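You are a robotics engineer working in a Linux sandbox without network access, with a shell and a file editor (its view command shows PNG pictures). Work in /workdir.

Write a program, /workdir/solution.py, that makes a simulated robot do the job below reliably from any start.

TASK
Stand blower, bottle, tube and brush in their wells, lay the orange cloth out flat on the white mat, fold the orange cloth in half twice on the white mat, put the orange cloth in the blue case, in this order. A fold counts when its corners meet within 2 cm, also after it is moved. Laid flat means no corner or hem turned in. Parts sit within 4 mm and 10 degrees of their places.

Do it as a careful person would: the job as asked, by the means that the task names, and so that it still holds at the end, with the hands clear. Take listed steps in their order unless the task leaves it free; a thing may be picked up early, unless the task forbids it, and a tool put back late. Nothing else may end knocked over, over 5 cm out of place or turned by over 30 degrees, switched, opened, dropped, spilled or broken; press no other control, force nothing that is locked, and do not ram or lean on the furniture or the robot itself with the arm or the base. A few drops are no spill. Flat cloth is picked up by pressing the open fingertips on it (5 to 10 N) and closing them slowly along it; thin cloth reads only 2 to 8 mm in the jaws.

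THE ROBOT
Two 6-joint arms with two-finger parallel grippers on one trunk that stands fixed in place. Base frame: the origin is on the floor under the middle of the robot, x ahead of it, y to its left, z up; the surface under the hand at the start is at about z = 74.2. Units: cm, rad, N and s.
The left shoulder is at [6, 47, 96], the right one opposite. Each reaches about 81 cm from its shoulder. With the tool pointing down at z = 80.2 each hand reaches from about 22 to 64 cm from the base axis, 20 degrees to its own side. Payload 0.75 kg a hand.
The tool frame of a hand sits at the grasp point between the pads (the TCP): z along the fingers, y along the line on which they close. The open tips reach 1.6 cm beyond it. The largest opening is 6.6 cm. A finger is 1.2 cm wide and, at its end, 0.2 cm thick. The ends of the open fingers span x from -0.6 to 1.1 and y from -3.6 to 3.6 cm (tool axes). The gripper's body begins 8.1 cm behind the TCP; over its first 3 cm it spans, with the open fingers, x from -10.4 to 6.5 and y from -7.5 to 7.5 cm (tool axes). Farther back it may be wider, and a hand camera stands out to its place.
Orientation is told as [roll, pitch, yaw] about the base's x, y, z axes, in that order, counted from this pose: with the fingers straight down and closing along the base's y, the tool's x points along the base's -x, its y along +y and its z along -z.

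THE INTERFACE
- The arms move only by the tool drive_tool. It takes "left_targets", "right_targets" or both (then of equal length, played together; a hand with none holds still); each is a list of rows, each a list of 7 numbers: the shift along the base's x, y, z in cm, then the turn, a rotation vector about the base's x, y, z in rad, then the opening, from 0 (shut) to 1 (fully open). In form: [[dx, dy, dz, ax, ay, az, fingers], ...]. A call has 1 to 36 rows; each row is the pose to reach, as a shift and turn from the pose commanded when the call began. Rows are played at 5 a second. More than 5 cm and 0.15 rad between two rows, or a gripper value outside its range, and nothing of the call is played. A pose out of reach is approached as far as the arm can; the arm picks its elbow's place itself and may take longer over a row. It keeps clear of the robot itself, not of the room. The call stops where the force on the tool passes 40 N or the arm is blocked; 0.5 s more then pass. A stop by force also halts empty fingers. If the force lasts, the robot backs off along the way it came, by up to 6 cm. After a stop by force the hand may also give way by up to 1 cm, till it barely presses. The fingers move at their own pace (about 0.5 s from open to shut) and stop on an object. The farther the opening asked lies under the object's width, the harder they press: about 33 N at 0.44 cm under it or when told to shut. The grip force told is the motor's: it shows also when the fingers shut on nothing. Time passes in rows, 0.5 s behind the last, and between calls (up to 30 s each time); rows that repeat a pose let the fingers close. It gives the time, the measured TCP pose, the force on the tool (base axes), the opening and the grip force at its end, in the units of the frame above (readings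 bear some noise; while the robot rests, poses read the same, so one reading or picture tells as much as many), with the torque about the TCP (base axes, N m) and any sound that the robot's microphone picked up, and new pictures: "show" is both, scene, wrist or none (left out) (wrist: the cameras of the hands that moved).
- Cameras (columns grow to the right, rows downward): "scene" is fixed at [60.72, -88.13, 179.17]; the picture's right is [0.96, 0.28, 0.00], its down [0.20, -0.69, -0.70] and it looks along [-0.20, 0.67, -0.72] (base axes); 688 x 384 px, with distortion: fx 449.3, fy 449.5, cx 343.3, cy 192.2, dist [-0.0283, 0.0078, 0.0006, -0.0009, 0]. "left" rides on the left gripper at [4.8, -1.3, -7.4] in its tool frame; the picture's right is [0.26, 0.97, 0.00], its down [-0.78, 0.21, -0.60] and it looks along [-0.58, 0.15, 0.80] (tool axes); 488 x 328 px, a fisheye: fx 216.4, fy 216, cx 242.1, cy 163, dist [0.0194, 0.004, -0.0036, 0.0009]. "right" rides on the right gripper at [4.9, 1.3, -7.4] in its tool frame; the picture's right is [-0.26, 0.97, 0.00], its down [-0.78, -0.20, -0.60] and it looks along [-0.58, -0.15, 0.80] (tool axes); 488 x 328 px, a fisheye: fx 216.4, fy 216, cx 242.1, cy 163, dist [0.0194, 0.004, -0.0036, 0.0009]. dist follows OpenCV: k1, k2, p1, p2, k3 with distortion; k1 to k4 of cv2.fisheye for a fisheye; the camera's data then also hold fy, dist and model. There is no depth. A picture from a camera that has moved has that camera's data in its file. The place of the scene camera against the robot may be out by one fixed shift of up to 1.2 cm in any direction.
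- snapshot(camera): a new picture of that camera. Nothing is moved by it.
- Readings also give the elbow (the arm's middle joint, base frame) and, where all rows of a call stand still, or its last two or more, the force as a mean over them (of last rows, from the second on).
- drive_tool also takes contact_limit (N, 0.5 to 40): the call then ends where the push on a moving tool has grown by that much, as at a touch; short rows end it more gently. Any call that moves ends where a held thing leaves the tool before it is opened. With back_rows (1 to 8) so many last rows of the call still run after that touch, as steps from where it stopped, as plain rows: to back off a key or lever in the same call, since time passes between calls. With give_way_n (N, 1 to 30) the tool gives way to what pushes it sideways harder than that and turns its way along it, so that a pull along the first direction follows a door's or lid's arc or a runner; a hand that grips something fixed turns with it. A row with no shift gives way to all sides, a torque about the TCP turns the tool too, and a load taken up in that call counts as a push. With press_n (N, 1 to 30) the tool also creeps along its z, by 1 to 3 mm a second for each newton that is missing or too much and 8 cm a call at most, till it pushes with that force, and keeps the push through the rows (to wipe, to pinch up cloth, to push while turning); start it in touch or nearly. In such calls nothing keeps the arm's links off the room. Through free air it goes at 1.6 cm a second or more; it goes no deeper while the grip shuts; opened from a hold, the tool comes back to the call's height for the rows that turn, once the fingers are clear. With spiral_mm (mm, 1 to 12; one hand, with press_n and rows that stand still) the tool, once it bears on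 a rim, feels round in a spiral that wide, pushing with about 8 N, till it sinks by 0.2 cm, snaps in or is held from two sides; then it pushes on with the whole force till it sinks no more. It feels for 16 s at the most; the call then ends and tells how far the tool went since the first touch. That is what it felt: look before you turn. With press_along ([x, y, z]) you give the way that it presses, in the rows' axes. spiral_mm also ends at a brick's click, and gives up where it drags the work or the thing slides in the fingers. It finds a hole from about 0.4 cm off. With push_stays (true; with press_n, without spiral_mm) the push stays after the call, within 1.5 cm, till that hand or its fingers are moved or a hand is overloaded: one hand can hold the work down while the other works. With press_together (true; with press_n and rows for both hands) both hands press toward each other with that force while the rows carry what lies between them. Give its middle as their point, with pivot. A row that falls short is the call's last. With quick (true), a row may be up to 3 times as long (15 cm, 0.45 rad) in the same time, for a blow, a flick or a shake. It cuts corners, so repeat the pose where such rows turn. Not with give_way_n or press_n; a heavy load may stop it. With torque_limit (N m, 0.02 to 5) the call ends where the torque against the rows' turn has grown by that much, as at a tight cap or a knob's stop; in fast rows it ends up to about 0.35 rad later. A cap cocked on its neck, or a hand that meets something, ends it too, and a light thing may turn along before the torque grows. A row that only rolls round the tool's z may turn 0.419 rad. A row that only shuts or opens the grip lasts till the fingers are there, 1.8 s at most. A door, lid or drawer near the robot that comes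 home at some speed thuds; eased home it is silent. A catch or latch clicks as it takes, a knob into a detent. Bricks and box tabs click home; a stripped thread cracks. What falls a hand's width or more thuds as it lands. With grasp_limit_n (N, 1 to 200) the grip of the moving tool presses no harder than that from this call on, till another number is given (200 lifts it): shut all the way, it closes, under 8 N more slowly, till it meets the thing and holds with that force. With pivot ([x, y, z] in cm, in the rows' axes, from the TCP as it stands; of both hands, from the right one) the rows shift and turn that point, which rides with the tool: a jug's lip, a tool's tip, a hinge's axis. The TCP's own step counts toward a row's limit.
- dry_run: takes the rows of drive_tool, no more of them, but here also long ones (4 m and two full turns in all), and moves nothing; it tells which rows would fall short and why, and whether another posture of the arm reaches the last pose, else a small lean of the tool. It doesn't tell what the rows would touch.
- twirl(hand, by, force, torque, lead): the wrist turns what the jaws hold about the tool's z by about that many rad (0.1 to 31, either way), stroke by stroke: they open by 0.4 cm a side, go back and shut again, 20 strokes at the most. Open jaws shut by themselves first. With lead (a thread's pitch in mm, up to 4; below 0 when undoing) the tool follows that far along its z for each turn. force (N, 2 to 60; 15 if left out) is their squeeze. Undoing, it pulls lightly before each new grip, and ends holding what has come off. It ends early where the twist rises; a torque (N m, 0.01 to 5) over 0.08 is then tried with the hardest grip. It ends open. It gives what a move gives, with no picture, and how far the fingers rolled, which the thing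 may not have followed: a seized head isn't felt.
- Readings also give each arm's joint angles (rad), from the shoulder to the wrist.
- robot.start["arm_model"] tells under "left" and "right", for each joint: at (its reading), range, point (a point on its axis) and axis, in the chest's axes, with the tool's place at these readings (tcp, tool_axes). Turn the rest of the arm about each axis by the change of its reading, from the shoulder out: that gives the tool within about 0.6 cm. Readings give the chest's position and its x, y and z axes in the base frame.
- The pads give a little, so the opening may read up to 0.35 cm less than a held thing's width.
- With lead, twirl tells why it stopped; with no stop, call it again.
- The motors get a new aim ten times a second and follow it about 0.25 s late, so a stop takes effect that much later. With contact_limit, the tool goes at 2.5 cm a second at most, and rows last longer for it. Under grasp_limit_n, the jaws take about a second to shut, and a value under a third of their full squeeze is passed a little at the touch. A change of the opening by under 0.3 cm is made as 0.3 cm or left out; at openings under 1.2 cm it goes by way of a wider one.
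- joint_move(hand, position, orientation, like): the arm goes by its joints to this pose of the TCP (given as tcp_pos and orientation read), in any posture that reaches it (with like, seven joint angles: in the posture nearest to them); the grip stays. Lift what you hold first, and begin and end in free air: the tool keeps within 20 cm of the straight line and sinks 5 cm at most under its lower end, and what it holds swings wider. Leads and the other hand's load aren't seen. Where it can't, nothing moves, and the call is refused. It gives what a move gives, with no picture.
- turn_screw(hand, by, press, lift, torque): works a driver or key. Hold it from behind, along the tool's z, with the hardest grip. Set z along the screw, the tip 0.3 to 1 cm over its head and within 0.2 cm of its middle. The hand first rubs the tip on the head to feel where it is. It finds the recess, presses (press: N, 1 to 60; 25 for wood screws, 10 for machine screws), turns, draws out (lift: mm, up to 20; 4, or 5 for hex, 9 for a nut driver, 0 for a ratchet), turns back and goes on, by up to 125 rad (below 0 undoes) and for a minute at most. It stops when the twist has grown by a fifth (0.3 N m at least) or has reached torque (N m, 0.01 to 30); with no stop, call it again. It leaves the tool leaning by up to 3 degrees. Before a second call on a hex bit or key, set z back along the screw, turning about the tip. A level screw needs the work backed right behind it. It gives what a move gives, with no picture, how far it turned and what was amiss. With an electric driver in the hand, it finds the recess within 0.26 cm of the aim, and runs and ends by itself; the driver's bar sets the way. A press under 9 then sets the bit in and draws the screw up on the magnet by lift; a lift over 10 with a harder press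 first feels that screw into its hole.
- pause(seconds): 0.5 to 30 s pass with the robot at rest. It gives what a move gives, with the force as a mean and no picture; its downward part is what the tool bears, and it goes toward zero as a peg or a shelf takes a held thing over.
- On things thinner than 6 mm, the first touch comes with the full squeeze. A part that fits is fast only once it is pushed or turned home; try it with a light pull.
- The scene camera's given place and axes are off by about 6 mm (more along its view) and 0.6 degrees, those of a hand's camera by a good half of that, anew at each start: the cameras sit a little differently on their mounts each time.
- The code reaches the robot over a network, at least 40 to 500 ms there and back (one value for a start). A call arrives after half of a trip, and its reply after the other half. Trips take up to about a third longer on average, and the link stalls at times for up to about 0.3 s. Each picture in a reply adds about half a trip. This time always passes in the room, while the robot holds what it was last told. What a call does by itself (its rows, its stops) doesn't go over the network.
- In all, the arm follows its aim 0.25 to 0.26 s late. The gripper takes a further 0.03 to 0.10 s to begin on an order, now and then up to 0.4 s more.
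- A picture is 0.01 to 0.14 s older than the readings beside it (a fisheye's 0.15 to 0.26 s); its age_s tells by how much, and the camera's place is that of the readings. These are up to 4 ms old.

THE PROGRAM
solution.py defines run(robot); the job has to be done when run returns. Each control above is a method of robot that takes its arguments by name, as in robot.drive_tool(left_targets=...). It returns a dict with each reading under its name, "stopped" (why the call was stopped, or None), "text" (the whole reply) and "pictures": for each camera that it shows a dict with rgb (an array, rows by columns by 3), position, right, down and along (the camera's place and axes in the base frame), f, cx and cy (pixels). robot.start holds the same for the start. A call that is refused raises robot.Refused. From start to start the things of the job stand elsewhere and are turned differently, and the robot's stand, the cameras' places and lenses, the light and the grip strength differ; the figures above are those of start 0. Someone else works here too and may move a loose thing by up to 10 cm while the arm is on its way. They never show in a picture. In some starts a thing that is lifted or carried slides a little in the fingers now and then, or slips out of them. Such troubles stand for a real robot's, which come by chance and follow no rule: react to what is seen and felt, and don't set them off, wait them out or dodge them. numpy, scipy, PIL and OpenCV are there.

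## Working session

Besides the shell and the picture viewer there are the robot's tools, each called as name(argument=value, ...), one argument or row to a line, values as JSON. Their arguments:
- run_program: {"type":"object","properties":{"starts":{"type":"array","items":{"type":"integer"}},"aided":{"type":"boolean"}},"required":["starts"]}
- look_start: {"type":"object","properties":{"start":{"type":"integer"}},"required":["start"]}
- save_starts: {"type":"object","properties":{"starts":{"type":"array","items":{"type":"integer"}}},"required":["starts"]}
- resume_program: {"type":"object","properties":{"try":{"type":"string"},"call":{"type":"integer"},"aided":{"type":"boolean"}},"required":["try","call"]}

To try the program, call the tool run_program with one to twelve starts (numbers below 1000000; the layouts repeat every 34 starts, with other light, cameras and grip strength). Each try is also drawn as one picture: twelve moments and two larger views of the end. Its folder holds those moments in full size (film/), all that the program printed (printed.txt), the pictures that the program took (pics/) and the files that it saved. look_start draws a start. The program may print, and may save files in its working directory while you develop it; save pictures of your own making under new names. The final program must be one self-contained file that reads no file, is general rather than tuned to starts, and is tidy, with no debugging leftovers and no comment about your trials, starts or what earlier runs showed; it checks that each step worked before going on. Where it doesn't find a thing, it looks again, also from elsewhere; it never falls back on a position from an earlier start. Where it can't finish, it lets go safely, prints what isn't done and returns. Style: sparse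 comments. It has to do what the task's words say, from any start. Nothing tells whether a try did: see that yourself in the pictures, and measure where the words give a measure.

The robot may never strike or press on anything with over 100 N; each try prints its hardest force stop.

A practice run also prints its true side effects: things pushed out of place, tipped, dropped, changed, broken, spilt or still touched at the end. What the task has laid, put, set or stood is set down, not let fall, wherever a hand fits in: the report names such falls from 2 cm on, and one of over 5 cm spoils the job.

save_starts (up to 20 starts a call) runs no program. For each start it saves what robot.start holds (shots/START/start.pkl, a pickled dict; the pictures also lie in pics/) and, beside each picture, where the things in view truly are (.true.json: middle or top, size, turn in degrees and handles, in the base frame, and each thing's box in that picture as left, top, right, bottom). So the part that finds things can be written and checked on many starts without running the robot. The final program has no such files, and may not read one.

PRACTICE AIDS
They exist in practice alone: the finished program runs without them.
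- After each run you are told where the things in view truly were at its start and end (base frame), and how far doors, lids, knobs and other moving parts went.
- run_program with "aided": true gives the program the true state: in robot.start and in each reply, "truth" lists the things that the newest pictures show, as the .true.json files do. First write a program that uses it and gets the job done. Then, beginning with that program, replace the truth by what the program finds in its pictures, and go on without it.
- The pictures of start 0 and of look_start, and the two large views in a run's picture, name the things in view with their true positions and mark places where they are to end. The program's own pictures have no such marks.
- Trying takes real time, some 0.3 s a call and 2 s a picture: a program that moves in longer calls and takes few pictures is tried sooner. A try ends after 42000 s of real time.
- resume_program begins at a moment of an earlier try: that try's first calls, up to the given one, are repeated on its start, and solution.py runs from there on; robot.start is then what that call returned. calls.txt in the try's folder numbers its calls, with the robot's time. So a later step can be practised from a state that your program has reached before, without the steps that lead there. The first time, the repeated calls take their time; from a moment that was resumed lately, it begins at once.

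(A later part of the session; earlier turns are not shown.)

View /workdir/v/a.png

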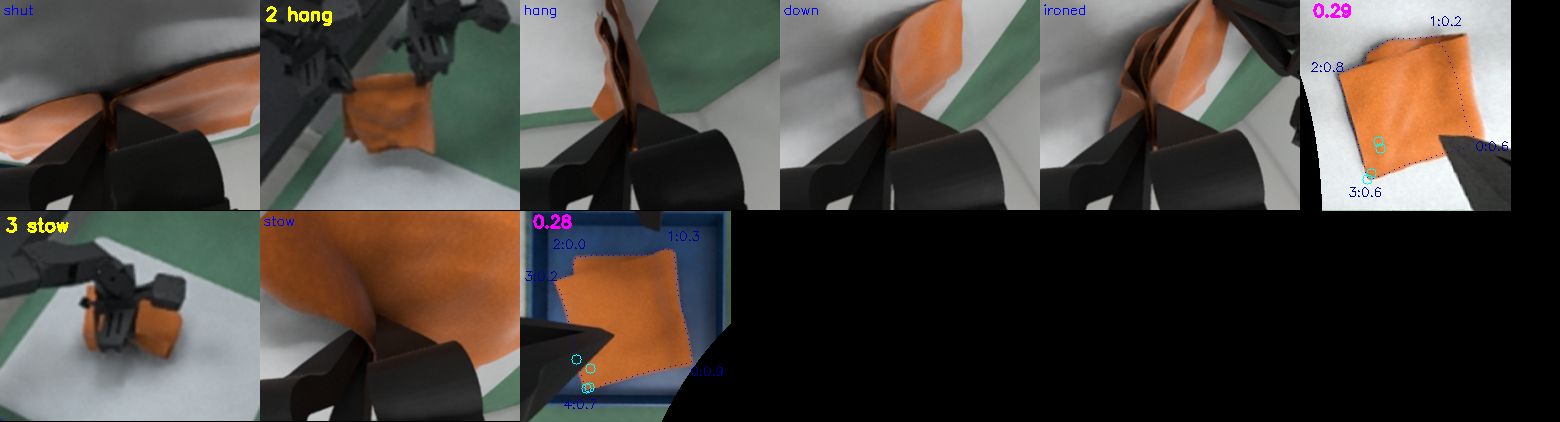

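```bash
cd /workdir && ls && wc -l src/*.py && cat build.sh && cat src/a_core.py
```

```text
both.py
brief.sh
build.sh
cal1.pkl
cal1.py
cal13.pkl
cal2.py
cam0.py
chain.py
cloth.py
dev.py
e1.py
e10.py
e11.py
e12.py
e13.py
e14.py
e15.py
e16.py
e17.py
e18.py
e19.py
e2.py
e20.py
e21.py
e22.py
e23.py
e24.py
e25.py
e26.py
e27.py
e28.py
e29.py
e3.py
e30.py
e31.py
e32.py
e33.py
e34.py
e35.py
e36.py
e37.py
e38.py
e39.py
e4.py
e40.py
e41.py
e42.py
e43.py
e44.py
e45.py
e46.py
e47.py
e5.py
e6.py
e7.py
e8.py
e9.py
full.py
kin0.py
lib.py
many.py
multi.py
notes.py
pics
queue.json
runs
shots
show.sh
solution.py
src
src_bak1
src_bak2
src_bak3
src_bak4
src_bak5
src_bak6
src_bak7
start0
t.py
t2.py
t3.py
t4.py
t5.py
t6.py
t7.py
v
   654 src/a_core.py
    90 src/b_survey.py
   217 src/c_things.py
   487 src/d_items.py
   128 src/e_outline.py
   413 src/f_cloth.py
   146 src/g_fold.py
    65 src/h_job.py
    15 src/z_run.py
  2215 total
#!/bin/bash
# usage: build.sh [experiment.py]
cd /workdir
if [ -n "$1" ]; then cat src/[a-y]_*.py dev.py "$1" > solution.py; else cat src/[a-z]_*.py | grep -v "#D$" > solution.py; fi
cat src/[a-y]_*.py dev.py > lib.py
python3 -c "import ast;ast.parse(open('solution.py').read())"
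"""Packs a cleaning kit: four items into their wells, then a cloth, spread and folded twice, into the case."""
import contextlib
import copy
import itertools

import cv2
import numpy as np
from scipy import ndimage, optimize
from scipy.spatial.transform import Rotation

TABLE_Z, MAT_Z = 74.0, 74.2
MAT_HALF = 19.5
NEAR_EDGE, FAR_WALL, SIDE_WALL = -23.5, 31.5, 61.5  # the table's bounds, from the middle of the mat
STAND_X, STAND_Z = 18.0, 83.4  # the front edge of the plate that carries the arms
UP = np.array([0.0, 0.0, 1.0])
TOOL_DOWN = np.diag([-1.0, 1.0, -1.0])
JOINTS = [0, 1, 3, 4, 5, 6]
FULL_OPEN = 6.6
HAND_LENGTH, EASY_REACH = 21.6, 57.5
TIP = np.array([0.26, 0.0, 1.6])


class Trouble(Exception):
    """A step that cannot be done."""


class OutOfReach(Trouble):
    pass


# ---------------------------------------------------------------- geometry

def rot(vector):
    return cv2.Rodrigues(np.asarray(vector, float))[0]


def rotvec(matrix):
    return Rotation.from_matrix(matrix).as_rotvec()


def orthonormal(matrix):
    u, _, v = np.linalg.svd(np.asarray(matrix, float))
    return u @ v


def norm(v):
    return np.linalg.norm(v, axis=-1)


def unit(v):
    v = np.asarray(v, float)
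    return v / (norm(v)[..., None] + 1e-12)


def at_height(xy, z):
    xy = np.asarray(xy, float)
    return np.concatenate([xy[..., :2], np.broadcast_to(z, xy.shape[:-1])[..., None]], -1)


def heading(angle):
    return np.array([np.cos(angle), np.sin(angle), 0.0])


def bearing(v):
    return np.arctan2(v[1], v[0])


def cross(a, b):
    return a[..., 0] * b[..., 1] - a[..., 1] * b[..., 0]


def wrap(angle, period=2 * np.pi):
    return (angle + period / 2) % period - period / 2


def attitude(yaw, tilt=0.0, roll=0.0):
    """Fingers down, swung by tilt towards the bearing yaw, then rolled about their own axis."""
    return rot(UP * yaw) @ rot([0, -tilt, 0]) @ rot(UP * roll) @ TOOL_DOWN


def sample(image, uv):
    uv = np.asarray(uv, np.float32)
    flat = uv.reshape(-1, 1, 2) if uv.ndim != 3 else uv
    out = cv2.remap(image, flat, None, cv2.INTER_LINEAR, borderValue=(np.nan,) * 4)
    return out.reshape(uv.shape[:-1] + image.shape[2:])


def peak(profile, score=None):
    """Sub-sample place and height of each row's maximum."""
    score = np.nan_to_num(profile if score is None else score)
    rows = np.arange(len(profile))
    j = np.clip(score.argmax(1), 1, profile.shape[1] - 2)
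    a, b, c = (np.nan_to_num(profile[rows, j + k]) for k in (-1, 0, 1))
    shift = np.clip(0.5 * (a - c) / np.minimum(a - 2 * b + c, -1e-6), -1, 1)
    return j + shift, np.where((b >= a) & (b >= c), score[rows, j], 0)


# ---------------------------------------------------------------- cameras

BLACK, WHITE, GREEN, TEAL, YELLOW, ORANGE, RED, BLUE = range(8)
# each colour as it is lit plainly, with a sheen, and in shade
PALETTE = np.array([[(32, 32, 32)] * 3, [(130, 130, 130)] * 3, [(82, 116, 95), (82, 116, 95), (40, 58, 46)],
                    [(35, 105, 102), (110, 152, 150), (32, 58, 56)], [(137, 115, 29), (190, 172, 100), (70, 58, 18)],
                    [(165, 88, 38), (190, 125, 85), (80, 42, 18)], [(100, 38, 32), (150, 90, 84), (55, 24, 21)],
                    [(70, 105, 155), (110, 135, 170), (25, 45, 75)]], np.float32)


def tint(rgb):
    level = rgb.mean(-1, keepdims=True)
    return np.concatenate([(rgb - level) / (3 * level + 12), 0.08 * np.log(np.clip(level, 32, 130))], -1)


def likeness(rgb):
    """How much each pixel is of each colour of the palette."""
    tints = tint(PALETTE).reshape(-1, 4)
    score = (tint(rgb) @ tints.T - 0.5 * norm(tints) ** 2) / 0.03**2
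    score = np.exp(score.reshape(rgb.shape[:-1] + PALETTE.shape[:2]).max(-1) - score.max(-1, keepdims=True))
    return score / score.sum(-1, keepdims=True)


class View:
    """A picture with the pose of its camera."""

    def __init__(self, picture):
        self.rgb = picture["rgb"]
        self.p = np.array(picture["position"], float)
        self.R = orthonormal(np.array([picture["right"], picture["down"], picture["along"]]).T)
        self.f = np.array([picture["f"], picture.get("fy", picture["f"])])
        self.c = np.array([picture["cx"], picture["cy"]])
        self.dist = np.r_[picture.get("dist", []), np.zeros(5)]
        self.fisheye = picture.get("model") == "fisheye"
        self.white = np.ones(3)
        self.hidden = None

    def placed(self, p, R):
        view = copy.copy(self)
        view.p, view.R = p, R
        return view

    def project(self, points):
        X = (np.asarray(points, float) - self.p) @ self.R
        k = self.dist
        if self.fisheye:
            r = np.hypot(X[..., 0], X[..., 1]) + 1e-9
            t = np.minimum(np.arctan2(r, X[..., 2]), 1.6)
            bent = t * (1 + t**2 * (k[0] + t**2 * (k[1] + t**2 * (k[2] + t**2 * k[3]))))
            return X[..., :2] * (bent / r)[..., None] * self.f + self.c
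        depth = np.maximum(X[..., 2], 1.0)
        x, y = np.clip(X[..., 0] / depth, -2, 2), np.clip(X[..., 1] / depth, -2, 2)
        r2 = x * x + y * y
        s = 1 + r2 * (k[0] + r2 * (k[1] + r2 * k[4]))
        return np.stack([x * s + 2 * k[2] * x * y + k[3] * (r2 + 2 * x * x),
                         y * s + k[2] * (r2 + 2 * y * y) + 2 * k[3] * x * y], -1) * self.f + self.c

    def rays(self, uv):
        m = (np.asarray(uv, float) - self.c) / self.f
        k = self.dist
        if self.fisheye:
            t = r = norm(m) + 1e-9
            for _ in range(5):
                t = r / (1 + t**2 * (k[0] + t**2 * (k[1] + t**2 * (k[2] + t**2 * k[3]))))
            return np.concatenate([m * (np.sin(t) / r)[..., None], np.cos(t)[..., None]], -1) @ self.R.T
        x, y = m[..., 0], m[..., 1]
        for _ in range(5):
            r2 = x * x + y * y
            s = 1 + r2 * (k[0] + r2 * (k[1] + r2 * k[4]))
            x, y = ((m[..., 0] - 2 * k[2] * x * y - k[3] * (r2 + 2 * x * x)) / s,
                    (m[..., 1] - k[2] * (r2 + 2 * y * y) - 2 * k[3] * x * y) / s)
        return unit(np.stack([x, y, np.ones_like(x)], -1)) @ self.R.T

    def on_plane(self, uv, z):
        ray = self.rays(uv)
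        return self.p + ray * ((z - self.p[2]) / np.minimum(ray[..., 2], -1e-3))[..., None]

    def colours(self, blur=0.7):
        rgb = cv2.GaussianBlur(self.rgb.astype(np.float32), (0, 0), blur) / self.white.astype(np.float32)
        if self.hidden is not None:
            rgb[self.hidden] = np.nan
        return rgb

    def across(self, points, tangents, reach):
        """Pixel strips that cross an outline from its left to its right."""
        uv = self.project(points)
        t = unit(self.project(points + 0.02 * unit(tangents)) - uv)
        normal = np.c_[-t[:, 1], t[:, 0]]
        steps = np.arange(-reach, reach + 0.1, 0.5)
        return uv, normal, steps, uv[:, None] + normal[:, None] * steps[None, :, None]

    def edges(self, points, outward, colours, reach):
        """Looks near these points for where their colours end; gives which were found, the pixels and normals."""
        uv, normal, steps, strips = self.across(points, np.cross(outward, points - self.p), reach + 4)
        rgb = sample(self.colours(0.5), strips)
        change = norm(rgb[:, 10:-6] - rgb[:, 6:-10])
        ends = (change > 7) & (change >= ndimage.maximum_filter1d(change, 3))
        if colours is not None:
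            inner, outer = rgb[:, 4:-12] + 4, rgb[:, 12:-4] + 4
            brighter = np.log(inner.mean(-1) / outer.mean(-1)) * np.where(colours == BLACK, -1, 1)[:, None]
            richer = ((tint(inner) - tint(outer))[..., :3] * unit(tint(PALETTE[colours, :1])[..., :3])).sum(-1)
            ends &= np.where(colours[:, None] <= WHITE, brighter > 0.12, richer > 0.02)
        j, height = peak(change, np.where(ends, np.sqrt(change) * (1 - 0.05 * np.abs(steps[8:-8])), 0))
        return height > 0, uv + normal * (steps[8] + 0.5 * j)[:, None], normal


def greenness(rgb):
    return (rgb[..., 1] - rgb[..., 0]) / (rgb.sum(-1) + 20)


class Grid:
    """A top view of a level plane; rows run along x and columns along y."""

    def __init__(self, centre, half, step):
        half = np.broadcast_to(half, 2)
        self.step = step
        self.origin = np.asarray(centre[:2], float) - half
        self.shape = tuple(int(round(2 * h / step)) + 1 for h in half)
        self.xy = self.origin + step * np.stack(np.indices(self.shape), -1)

    def draw(self, view, image, z):
        return sample(image, view.project(at_height(self.xy, z)))

    def cell(self, xy):
        return (np.asarray(xy)[..., :2] - self.origin) / self.step


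# ---------------------------------------------------------------- the mat as a landmark

class Mat:
    def __init__(self, centre, yaw):
        self.centre, self.yaw = at_height(centre, MAT_Z), yaw
        self.R = rot(UP * yaw)
        along = np.arange(-17, 17.1)
        sides = [heading(yaw + k * np.pi / 2) for k in range(4)]
        self.edge = np.vstack([self.centre + MAT_HALF * n + np.outer(along, np.cross(n, UP)) for n in sides])
        self.tangent = np.repeat([np.cross(n, UP) for n in sides], len(along), 0)

    def point(self, x, y, z=0.0):
        return self.centre + self.R @ np.array([x, y, z], float)

    def local(self, points):
        return (at_height(points, MAT_Z) - self.centre) @ self.R[:, :2]

    def ground(self, points):
        return np.where(np.abs(self.local(points)).max(-1) < MAT_HALF, MAT_Z, TABLE_Z)

    def on_table(self, points, margin=0.0):
        x, y = np.moveaxis(self.local(points), -1, 0)
        return (x > NEAR_EDGE + margin) & (x < FAR_WALL - margin) & (np.abs(y) < SIDE_WALL - margin)

    @classmethod
    def find(cls, views):
        """The best match of a white square in a green surround, or None."""
        grid = Grid((48, 0), (50, 60), 0.5)
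        evidence = np.zeros((2,) + grid.shape, np.float32)
        for view in views:
            top = np.nan_to_num(grid.draw(view, view.colours(), MAT_Z))
            green = (greenness(top) > 0.075) & (top[..., 1] > top[..., 2])
            white = ~green & (top.min(-1) > 0.7 * top.max(-1)) & (top.min(-1) > 0.62 * np.percentile(top.min(-1), 95))
            evidence += np.array([white, green]) * (1.0 if view.fisheye else 2.0)
        offsets = Grid((0, 0), 30, 0.5).xy
        best = (0.0, None, None)
        for yaw in np.radians(np.arange(-44, 46, 2)):
            reach = np.abs(offsets @ rot(UP * yaw)[:2, :2]).max(-1)
            inner = ((reach > MAT_HALF - 4) & (reach < MAT_HALF)).astype(np.float32)
            outer = ((reach > MAT_HALF) & (reach < MAT_HALF + 3)).astype(np.float32)
            sums = [cv2.filter2D(evidence[0] - evidence[1], -1, k / k.sum(), borderType=cv2.BORDER_CONSTANT)
                    for k in (inner, -outer)]
            score = np.minimum(sums[0], -sums[1]) + 0.5 * (sums[0] - sums[1])
            i = np.unravel_index(score.argmax(), score.shape)
            if score[i] > best[0]:
                best = (score[i], grid.xy[i], yaw)
        return cls(best[1], best[2]) if best[0] > 0.5 else None

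    def edges_in(self, view, reach):
        """Edge points of the mat, the pixels where they show, and the edge normals there."""
        uv, normal, steps, strips = view.across(self.edge, self.tangent, reach + 4)
        rgb = sample(view.colours(), strips)
        red, green = rgb[..., 0], greenness(rgb)
        fits = ((green[:, :-12] - green[:, 12:] > 0.05) & (green[:, :-12] > 0.07) & (np.abs(green[:, 12:]) < 0.07)
                & (red[:, 12:] > 1.5 * red[:, :-12]) & (red[:, :-12] > 15) & (rgb[:, :-12, 1] > rgb[:, :-12, 2]))
        rise = red[:, 8:-4] - red[:, 4:-8]
        j, height = peak(rise, np.where(fits, rise, 0))
        found = height > 8
        return self.edge[found], (uv + normal * (steps[6] + 0.5 * j)[:, None])[found], normal[found]

    def white_in(self, view):
        inside = self.centre + 0.85 * (self.edge - self.centre)
        rgb = sample(view.rgb.astype(np.float32), view.project(inside))
        rgb = rgb[(rgb.min(-1) > 70) & (rgb.min(-1) > 0.7 * rgb.max(-1)) & (rgb.max(-1) < 250)]
        return rgb / rgb.mean(-1, keepdims=True)


def finger_outline():
    """Points and tangents on the outline of the open fingertips, in tool axes."""
    runs = (([-0.22, 3.33, 1.59], [0.74, 3.33, 1.59], np.linspace(0.25, 0.75, 6), -1),
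            ([-0.22, 3.33, 1.59], [-0.574, 3.425, 0.59], np.linspace(0.3, 3, 10), 1),
            ([0.74, 3.586, 1.59], [0.947, 4.005, 0.59], np.linspace(0.3, 2.5, 10), -1))
    points, tangents = [], []
    for side in (-1, 1):
        for a, b, steps, sense in runs:
            a, b = np.multiply(a, [1, side, 1]), np.multiply(b, [1, side, 1])
            points += [a + (b - a) * t for t in steps]
            tangents += [(b - a) * sense * side] * len(steps)
    return np.array(points), np.array(tangents)


# ---------------------------------------------------------------- one arm

class Arm:
    """Kinematics, calibration and motion of one arm. Poses are true TCP poses unless named nominal."""

    # joint zeros, base shift, base tilt, link lengths, camera shift, camera turn, tool shift
    PRIOR = np.r_[0.04, 0.015, 0.015, [0.04] * 3, 2.0, 2.0, 0.6, [0.01] * 2, [0.2] * 2, [0.5] * 3, [0.006] * 3, [0.05] * 3]
    FRICTION = np.array([2.0, 19.5, 5.5, 2.0, 3.5, 1.0]) / 1000

    def __init__(self, rig, name):
        self.rig, self.name = rig, name
        self.side = 1 if name == "left" else -1
        start = rig.reading
        model = start["arm_model"][name]
        chest, axes = np.array(start["chest position"]), orthonormal(np.array(start["chest axes"]).T)
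        self.q0 = np.array(model["at"])[JOINTS]
        self.limits = np.array(model["range"])[JOINTS]
        self.points = chest + np.array(model["point"])[JOINTS] @ axes.T
        self.axes = unit(np.array(model["axis"])[JOINTS]) @ axes.T
        self.p0, self.R0 = chest + axes @ model["tcp"], axes @ orthonormal(np.array(model["tool_axes"]).T)
< truncated lines 430-479 >
...[i - 1]) * e[9 + i]
            points[i], axes[i] = R @ self.points[i] + t, R @ self.axes[i]
            R = R @ rot(self.axes[i] * (q[i] + e[i] - self.q0[i]))
            t = points[i] - R @ self.points[i]
        return R @ (self.p0 + self.R0 @ e[19:22]) + t, R @ self.R0, points, axes

    def nominal(self, q):
        return self.forward(q, np.zeros_like(self.errors))[:2]

    def inverse(self, p, R, q=None, slack=False):
        """Joint readings for a pose, well inside the joints' ranges, or None; with slack, near enough will do."""
        if q is None:
            yaw = bearing(p - 20 * R[:, 2] - self.shoulder)
            roll = rotvec(attitude(yaw).T @ R)[2]
            q = np.array([-self.side * yaw, 0.3, 1.3, 0, 1.2, roll * np.sign(self.axes[5] @ self.R0[:, 2])])
        low, high = self.limits[:, 0] + 0.08, self.limits[:, 1] - 0.08
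        low[2] = 0.3 if slack else 0.45
        for _ in range(25):
            now, turn, points, axes = self.forward(q)
            miss = np.r_[p - now, 20 * rotvec(R @ turn.T)]
            if np.abs(miss).max() < 0.005:
                return q
            J = np.vstack([np.cross(axes, now - points).T, 20 * axes.T])
            step = np.linalg.solve(J.T @ J + 0.05 * np.eye(6), J.T @ miss)
            q = np.clip(q + step * min(1, 0.5 / np.abs(step).max()), low, high)
        return q if slack and np.abs(miss).max() < 1.5 else None

    def leaning(self, tip, closing, leans):
        """The first of these leans (level vectors, rad) that leaves the arm an easy reach, else the best."""
        tilts = norm(leans)[:, None]
        along = unit(leans) * np.sin(tilts) - UP * np.cos(tilts)
        wrist = tip - HAND_LENGTH * along - self.shoulder - self.errors[6:9]
        reach = norm(wrist) + 0.25 * np.maximum(0.0, -wrist[:, 2])
        best = np.argmin(np.maximum(reach, EASY_REACH))
        z = along[best]
        y = unit(np.cross(z, heading(closing + np.pi / 2)))
        R = np.array([np.cross(y, z), y, z]).T
        return (tip - R @ TIP, R), reach[best]

    def hand(self, tip, closing, lean=np.zeros(3)):
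        """A pose with the fingertips at tip and tool y along the bearing closing, leaning out as far as the reach needs."""
        outward = heading(bearing(tip - self.shoulder))
        return self.leaning(tip, closing, lean + np.outer(np.linspace(0, 1.3, 200), outward))[0]

    def radial_hand(self, tip):
        return self.hand(tip, bearing(tip - self.shoulder) + np.pi / 2)

    def level_hand(self, tip, closing, lean=np.zeros(3)):
        """As hand, but with both fingertips at one height; None where no such pose reaches."""
        across = heading(closing + np.pi / 2)
        outward = across * np.sign(across @ (tip - self.shoulder))
        pose, reach = self.leaning(tip, closing, np.outer(np.arange(lean @ outward, 0.76, 0.02), outward))
        return pose if reach < EASY_REACH + 0.8 else None

    def reach(self, pose):
        """How far the wrist lies from the shoulder."""
        p, R = pose
        return norm(p + R @ TIP - HAND_LENGTH * R[:, 2] - self.shoulder - self.errors[6:9])

    def reaches(self, *poses):
        """Whether these poses keep the elbow and the wrist bent."""
        return all(self.reach(pose) < EASY_REACH + 0.8 and (q := self.inverse(*pose)) is not None and q[4] > 0.17 for pose in poses)

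    def camera(self, p, R, errors=None):
        e = self.errors if errors is None else errors
        return p + R @ (self.mount[0] + e[13:16]), R @ rot(e[16:19]) @ self.mount[1]

    def view(self, reading):
        view = View(reading["pictures"][self.name])
        view.q = np.array(reading[self.name + "_joint angles"])[JOINTS]
        view.opening = reading[self.name + "_opening"]
        view.white = self.white
        p, R = self.nominal(view.q)
        if self.mount is None:
            self.mount = R.T @ (view.p - p), R.T @ view.R
        view.hidden = self.hidden if view.opening > FULL_OPEN - 0.3 else None
        # the camera's given place is finer than the joint readings
        _, _, points, axes = self.forward(view.q, np.zeros_like(self.errors))
        J = np.vstack([np.cross(axes, view.p - points).T, 20 * axes.T])
        miss = np.r_[view.p - p - R @ self.mount[0], 20 * rotvec(view.R @ (R @ self.mount[1]).T)]
        view.q = view.q + np.linalg.solve(J.T @ J + 25 * np.eye(6), J.T @ miss)
        return self.corrected(view)

    def corrected(self, view, errors=None):
        tool = self.forward(view.q, errors)[:2]
        view = view.placed(*self.camera(*tool, errors))
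        view.tool = tool
        return view

    # -- calibration

    def fit(self, scale):
        def misses(e):
            parts = [e / self.PRIOR * scale]
            for view, (points, pixels, normal) in self.sightings:
                parts.append(0.5 * ((self.corrected(view, e).project(points) - pixels) * normal).sum(1))
            if self.finger_edges:
                view, points, pixels, normal = self.finger_edges
                seen = view.placed(*self.camera(np.zeros(3), np.eye(3), e)).project(points)
                parts.append(0.7 * ((seen - pixels) * normal).sum(1))
            return np.concatenate(parts)

        for _ in range(3):
            r = misses(self.errors)
            J = np.array([misses(self.errors + d) - r for d in np.diag(self.PRIOR * 0.01)]).T / 0.01
            weight = 1 / (1 + (r / scale) ** 2)
            weight[:len(self.PRIOR)] = 1
            self.errors = self.errors - self.PRIOR * np.linalg.solve(J.T * weight @ J, J.T * weight @ r)
        return np.median(np.abs(r[len(self.PRIOR):])) * 2

    def calibrate(self, views, mat):
        """Fits the arm's errors to the mat's edges and the outline of the fingers; gives the miss in pixels."""
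        backdrop = np.percentile([view.rgb.mean(-1) for view in views], 80, axis=0).astype(np.float32)
        backdrop = cv2.GaussianBlur(backdrop, (0, 0), 0.7)
        outline, tangents = finger_outline()
        for reach in (45, 25, 12, 5, 3):
            self.sightings = [(view, mat.edges_in(self.corrected(view), reach)) for view in views]
            if reach < 30:
                in_hand = views[0].placed(*self.camera(np.zeros(3), np.eye(3)))
                uv, normal, steps, strips = in_hand.across(outline, tangents, reach + 1)
                grey = sample(backdrop, strips)
                j, height = peak(grey[:, 4:] - grey[:, :-4])
                found = height > 8
                pixels = uv + normal * (steps[2] + 0.5 * j)[:, None]
                self.finger_edges = views[0], outline[found], pixels[found], normal[found]
            miss = self.fit(reach / 10)
        blobs = ndimage.label(backdrop < 0.4 * np.percentile(backdrop, 90))[0]
        rim = np.r_[blobs[-1], blobs[:, 0], blobs[:, -1]]
        self.hidden = ndimage.binary_dilation(ndimage.binary_fill_holes(np.isin(blobs, rim[rim > 0])), iterations=3)
        whites = np.vstack([mat.white_in(self.corrected(view)) for view in views])
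        if len(whites) > 20:
            self.white = np.median(whites, 0)
        return miss if sum(len(s[1][0]) for s in self.sightings) > 150 else np.inf

    # -- motion

    def lead(self, q, play):
        """How far the joints must be told past q to get there against sag and friction."""
        _, _, points, _ = self.forward(q)
        arm = norm((0.45 * points[2] + 0.55 * points[5] - self.shoulder)[:2])
        return q + self.FRICTION * play - np.array([0, 0.0006 * arm, 0, 0, 0, 0])

    def sweep(self, start, end, shares):
        """Poses on the way between two, swung about the shoulder and with the wrist kept off its stop."""
        ends = []
        for p, R in (start, end):
            yaw = bearing(p - self.shoulder)
            R = rot(-UP * yaw) @ R
            lean = unit(np.cross(R[:, 2], UP)) * np.arccos(np.clip(-R[2, 2], -1, 1))
            ends.append(np.r_[yaw, norm((p - self.shoulder)[:2]), p[2], lean, rotvec(rot(-lean) @ R @ TOOL_DOWN)[2]])
        change = ends[1] - ends[0]
        if abs(wrap(change[-1])) < 0.6:
            change[-1] = wrap(change[-1])
        return [(at_height(self.shoulder + x[1] * heading(x[0]), x[2]), rot(UP * x[0]) @ rot(x[3:6]) @ attitude(x[6]))
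                for x in ends[0] + np.outer(shares, change)]

    def passes(self, start, end):
        return self.reaches(*self.sweep(start, end, np.linspace(0.1, 0.9, 9)))

    def rows(self, poses, grips, pace=1):
        """Rows of drive_tool that take the true tool through these poses, with the joints and their play at the end."""
        q, play = self.q, self.play
        p0, R0 = self.nominal(self.lead(q, play))
        rows, last = [], np.zeros(6)
        for (p, R), grip in zip(poses, grips):
            ahead = self.inverse(p, R, q, slack=True)
            if ahead is None:
                raise OutOfReach(f"the {self.name} hand cannot reach {np.round(p)}")
            play = np.clip(play + (ahead - q) / np.maximum(0.15 * self.FRICTION, 0.001), -1, 1)
            q = ahead
            p, R = self.nominal(self.lead(q, play))
            step = np.r_[p - p0, rotvec(R @ R0.T)] - last
            last = last + step / max(1, norm(step[:3]) / (4.9 * pace), norm(step[3:]) / (0.145 * pace))
            rows.append([*map(float, last), float(grip)])
        return rows, q, play


class Rig:
    """The robot: both arms, their cameras and the scene camera."""

    def __init__(self, robot):
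        self.robot = robot
        self.reading = robot.start
        self.left, self.right = Arm(self, "left"), Arm(self, "right")
        self.arms = self.left, self.right
        self.scene_pose = None
        self.scene_white = np.ones(3)

    def call(self, tool, **arguments):
        try:
            reply = getattr(self.robot, tool)(**arguments)
        except self.robot.Refused as refusal:
            raise Trouble(f"{tool} was refused: {refusal}") from refusal
        self.reading = {**self.reading, **reply}
        return reply

    def look(self, arm):
        return arm.view({**self.reading, **self.call("snapshot", camera=arm.name)})

    def scene(self, reply=None):
        view = View((reply or self.call("snapshot", camera="scene"))["pictures"]["scene"])
        view.white = self.scene_white
        return view.placed(*self.scene_pose) if self.scene_pose else view

    def follow(self, paths, grips=None, rest=1, **options):
        """Plays equally long lists of poses, one for each arm; gives the reason for a stop, if any."""
        grips = grips or {}
        paths = {arm: list(path) + [path[-1]] * rest for arm, path in paths.items()}
        count = len(next(iter(paths.values())))
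        openings = {arm: np.r_[np.linspace(arm.grip, grips.get(arm, arm.grip), count - rest + 1)[1:],
                               [grips.get(arm, arm.grip)] * rest] for arm in paths}
        for arm, path in paths.items():
            if count > 36:
                arm.rows(path, openings[arm])
        for part in np.array_split(np.arange(count), -(-count // 36)):
            before = {arm: arm.q for arm in paths}
            plans = {arm: arm.rows([path[i] for i in part], openings[arm][part], 3 if options.get("quick") else 1)
                     for arm, path in paths.items()}
            reply = self.call("drive_tool", **{arm.name + "_targets": plan[0] for arm, plan in plans.items()}, **options)
            for arm, (_, q, play) in plans.items():
                # a joint that has not moved has only taken up play
                taken_up = np.clip(play + (q - arm.q) / arm.FRICTION, -1, 1)
                arm.play = play if reply["stopped"] else np.where(np.abs(arm.q - before[arm]) > 0.005, play, taken_up)
                arm.grip = openings[arm][part[-1]]
            if reply["stopped"]:
                return reply["stopped"]
        return None

    def move(self, routes, grips=None, step=2.5, rest=1, **options):
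        """Sweeps each arm through its list of poses, all in step."""
        def rows_for(arm, leg):
            poses = arm.sweep(*routes[arm][leg:leg + 2], np.linspace(0, 1, 7))
            return 6 * max(max(norm(b[0] - a[0]) / step, norm(rotvec(b[1] @ a[1].T)) / min(0.1, 0.06 * step))
                           for a, b in zip(poses, poses[1:]))

        routes = {arm: [arm.pose] + list(route) for arm, route in routes.items()}
        paths = {arm: [] for arm in routes}
        for leg in range(len(next(iter(routes.values()))) - 1):
            shares = np.linspace(0, 1, int(max(rows_for(arm, leg) for arm in routes)) + 2)[1:]
            for arm, route in routes.items():
                paths[arm] += arm.sweep(*route[leg:leg + 2], shares)
        return self.follow(paths, grips, rest, **options)

    def trace(self, routes, grips=None, step=2.0, rest=1, leans=None, **options):
        """Moves the fingertips through lists of (point, bearing of closing), all in step."""
        nodes, leans = {}, {**dict.fromkeys(routes, np.zeros(3)), **(leans or {})}
        for arm, route in routes.items():
            closing = route[0][1] + wrap(arm.closing - route[0][1])
            nodes[arm] = np.array([[*arm.tip, closing]] + [[*point, angle] for point, angle in route])
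        misfit = {arm: rotvec(arm.pose[1] @ arm.hand(n[0, :3], n[0, 3], leans[arm])[1].T) for arm, n in nodes.items()}
        rows = np.max([np.maximum(norm(np.diff(n[:, :3], axis=0)) / step, np.abs(np.diff(n[:, 3])) / 0.09)
                       for n in nodes.values()], axis=0)
        rows[0] = max(rows[0], max(norm(m) for m in misfit.values()) / 0.08, 1)
        marks = np.r_[0, np.cumsum(rows)]
        times = np.linspace(0, marks[-1], int(marks[-1]) + 2)[1:]
        paths = {arm: [] for arm in routes}
        for arm, n in nodes.items():
            for time in times:
                node = np.array([np.interp(time, marks, column) for column in n.T])
                R = rot(misfit[arm] * max(0, 1 - time / marks[1])) @ arm.hand(node[:3], node[3], leans[arm])[1]
                paths[arm].append((node[:3] - R @ TIP, R))
        return self.follow(paths, grips, rest, **options)

    def go(self, arm, *poses, grip=None, **options):
        return self.move({arm: poses}, None if grip is None else {arm: grip}, **options)

    def lower(self, arm, pose, heights, **options):
        """Comes down towards a pose in stages, each of which corrects what friction left of the last."""
        for height in heights:
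            if self.go(arm, (pose[0] + height * UP, pose[1]), step=0.8, **options):
                return False
        return True

    def fingers(self, grips, rows=2, **options):
        """Sets the openings and leaves the arms as they are."""
        targets = {arm.name + "_targets": [[0.0] * 6 + [float(g)] for g in np.r_[np.linspace(arm.grip, grip, rows + 1)[1:], grip]]
                   for arm, grip in grips.items()}
        for arm, grip in grips.items():
            arm.grip = grip
        return self.call("drive_tool", **targets, **options)
```

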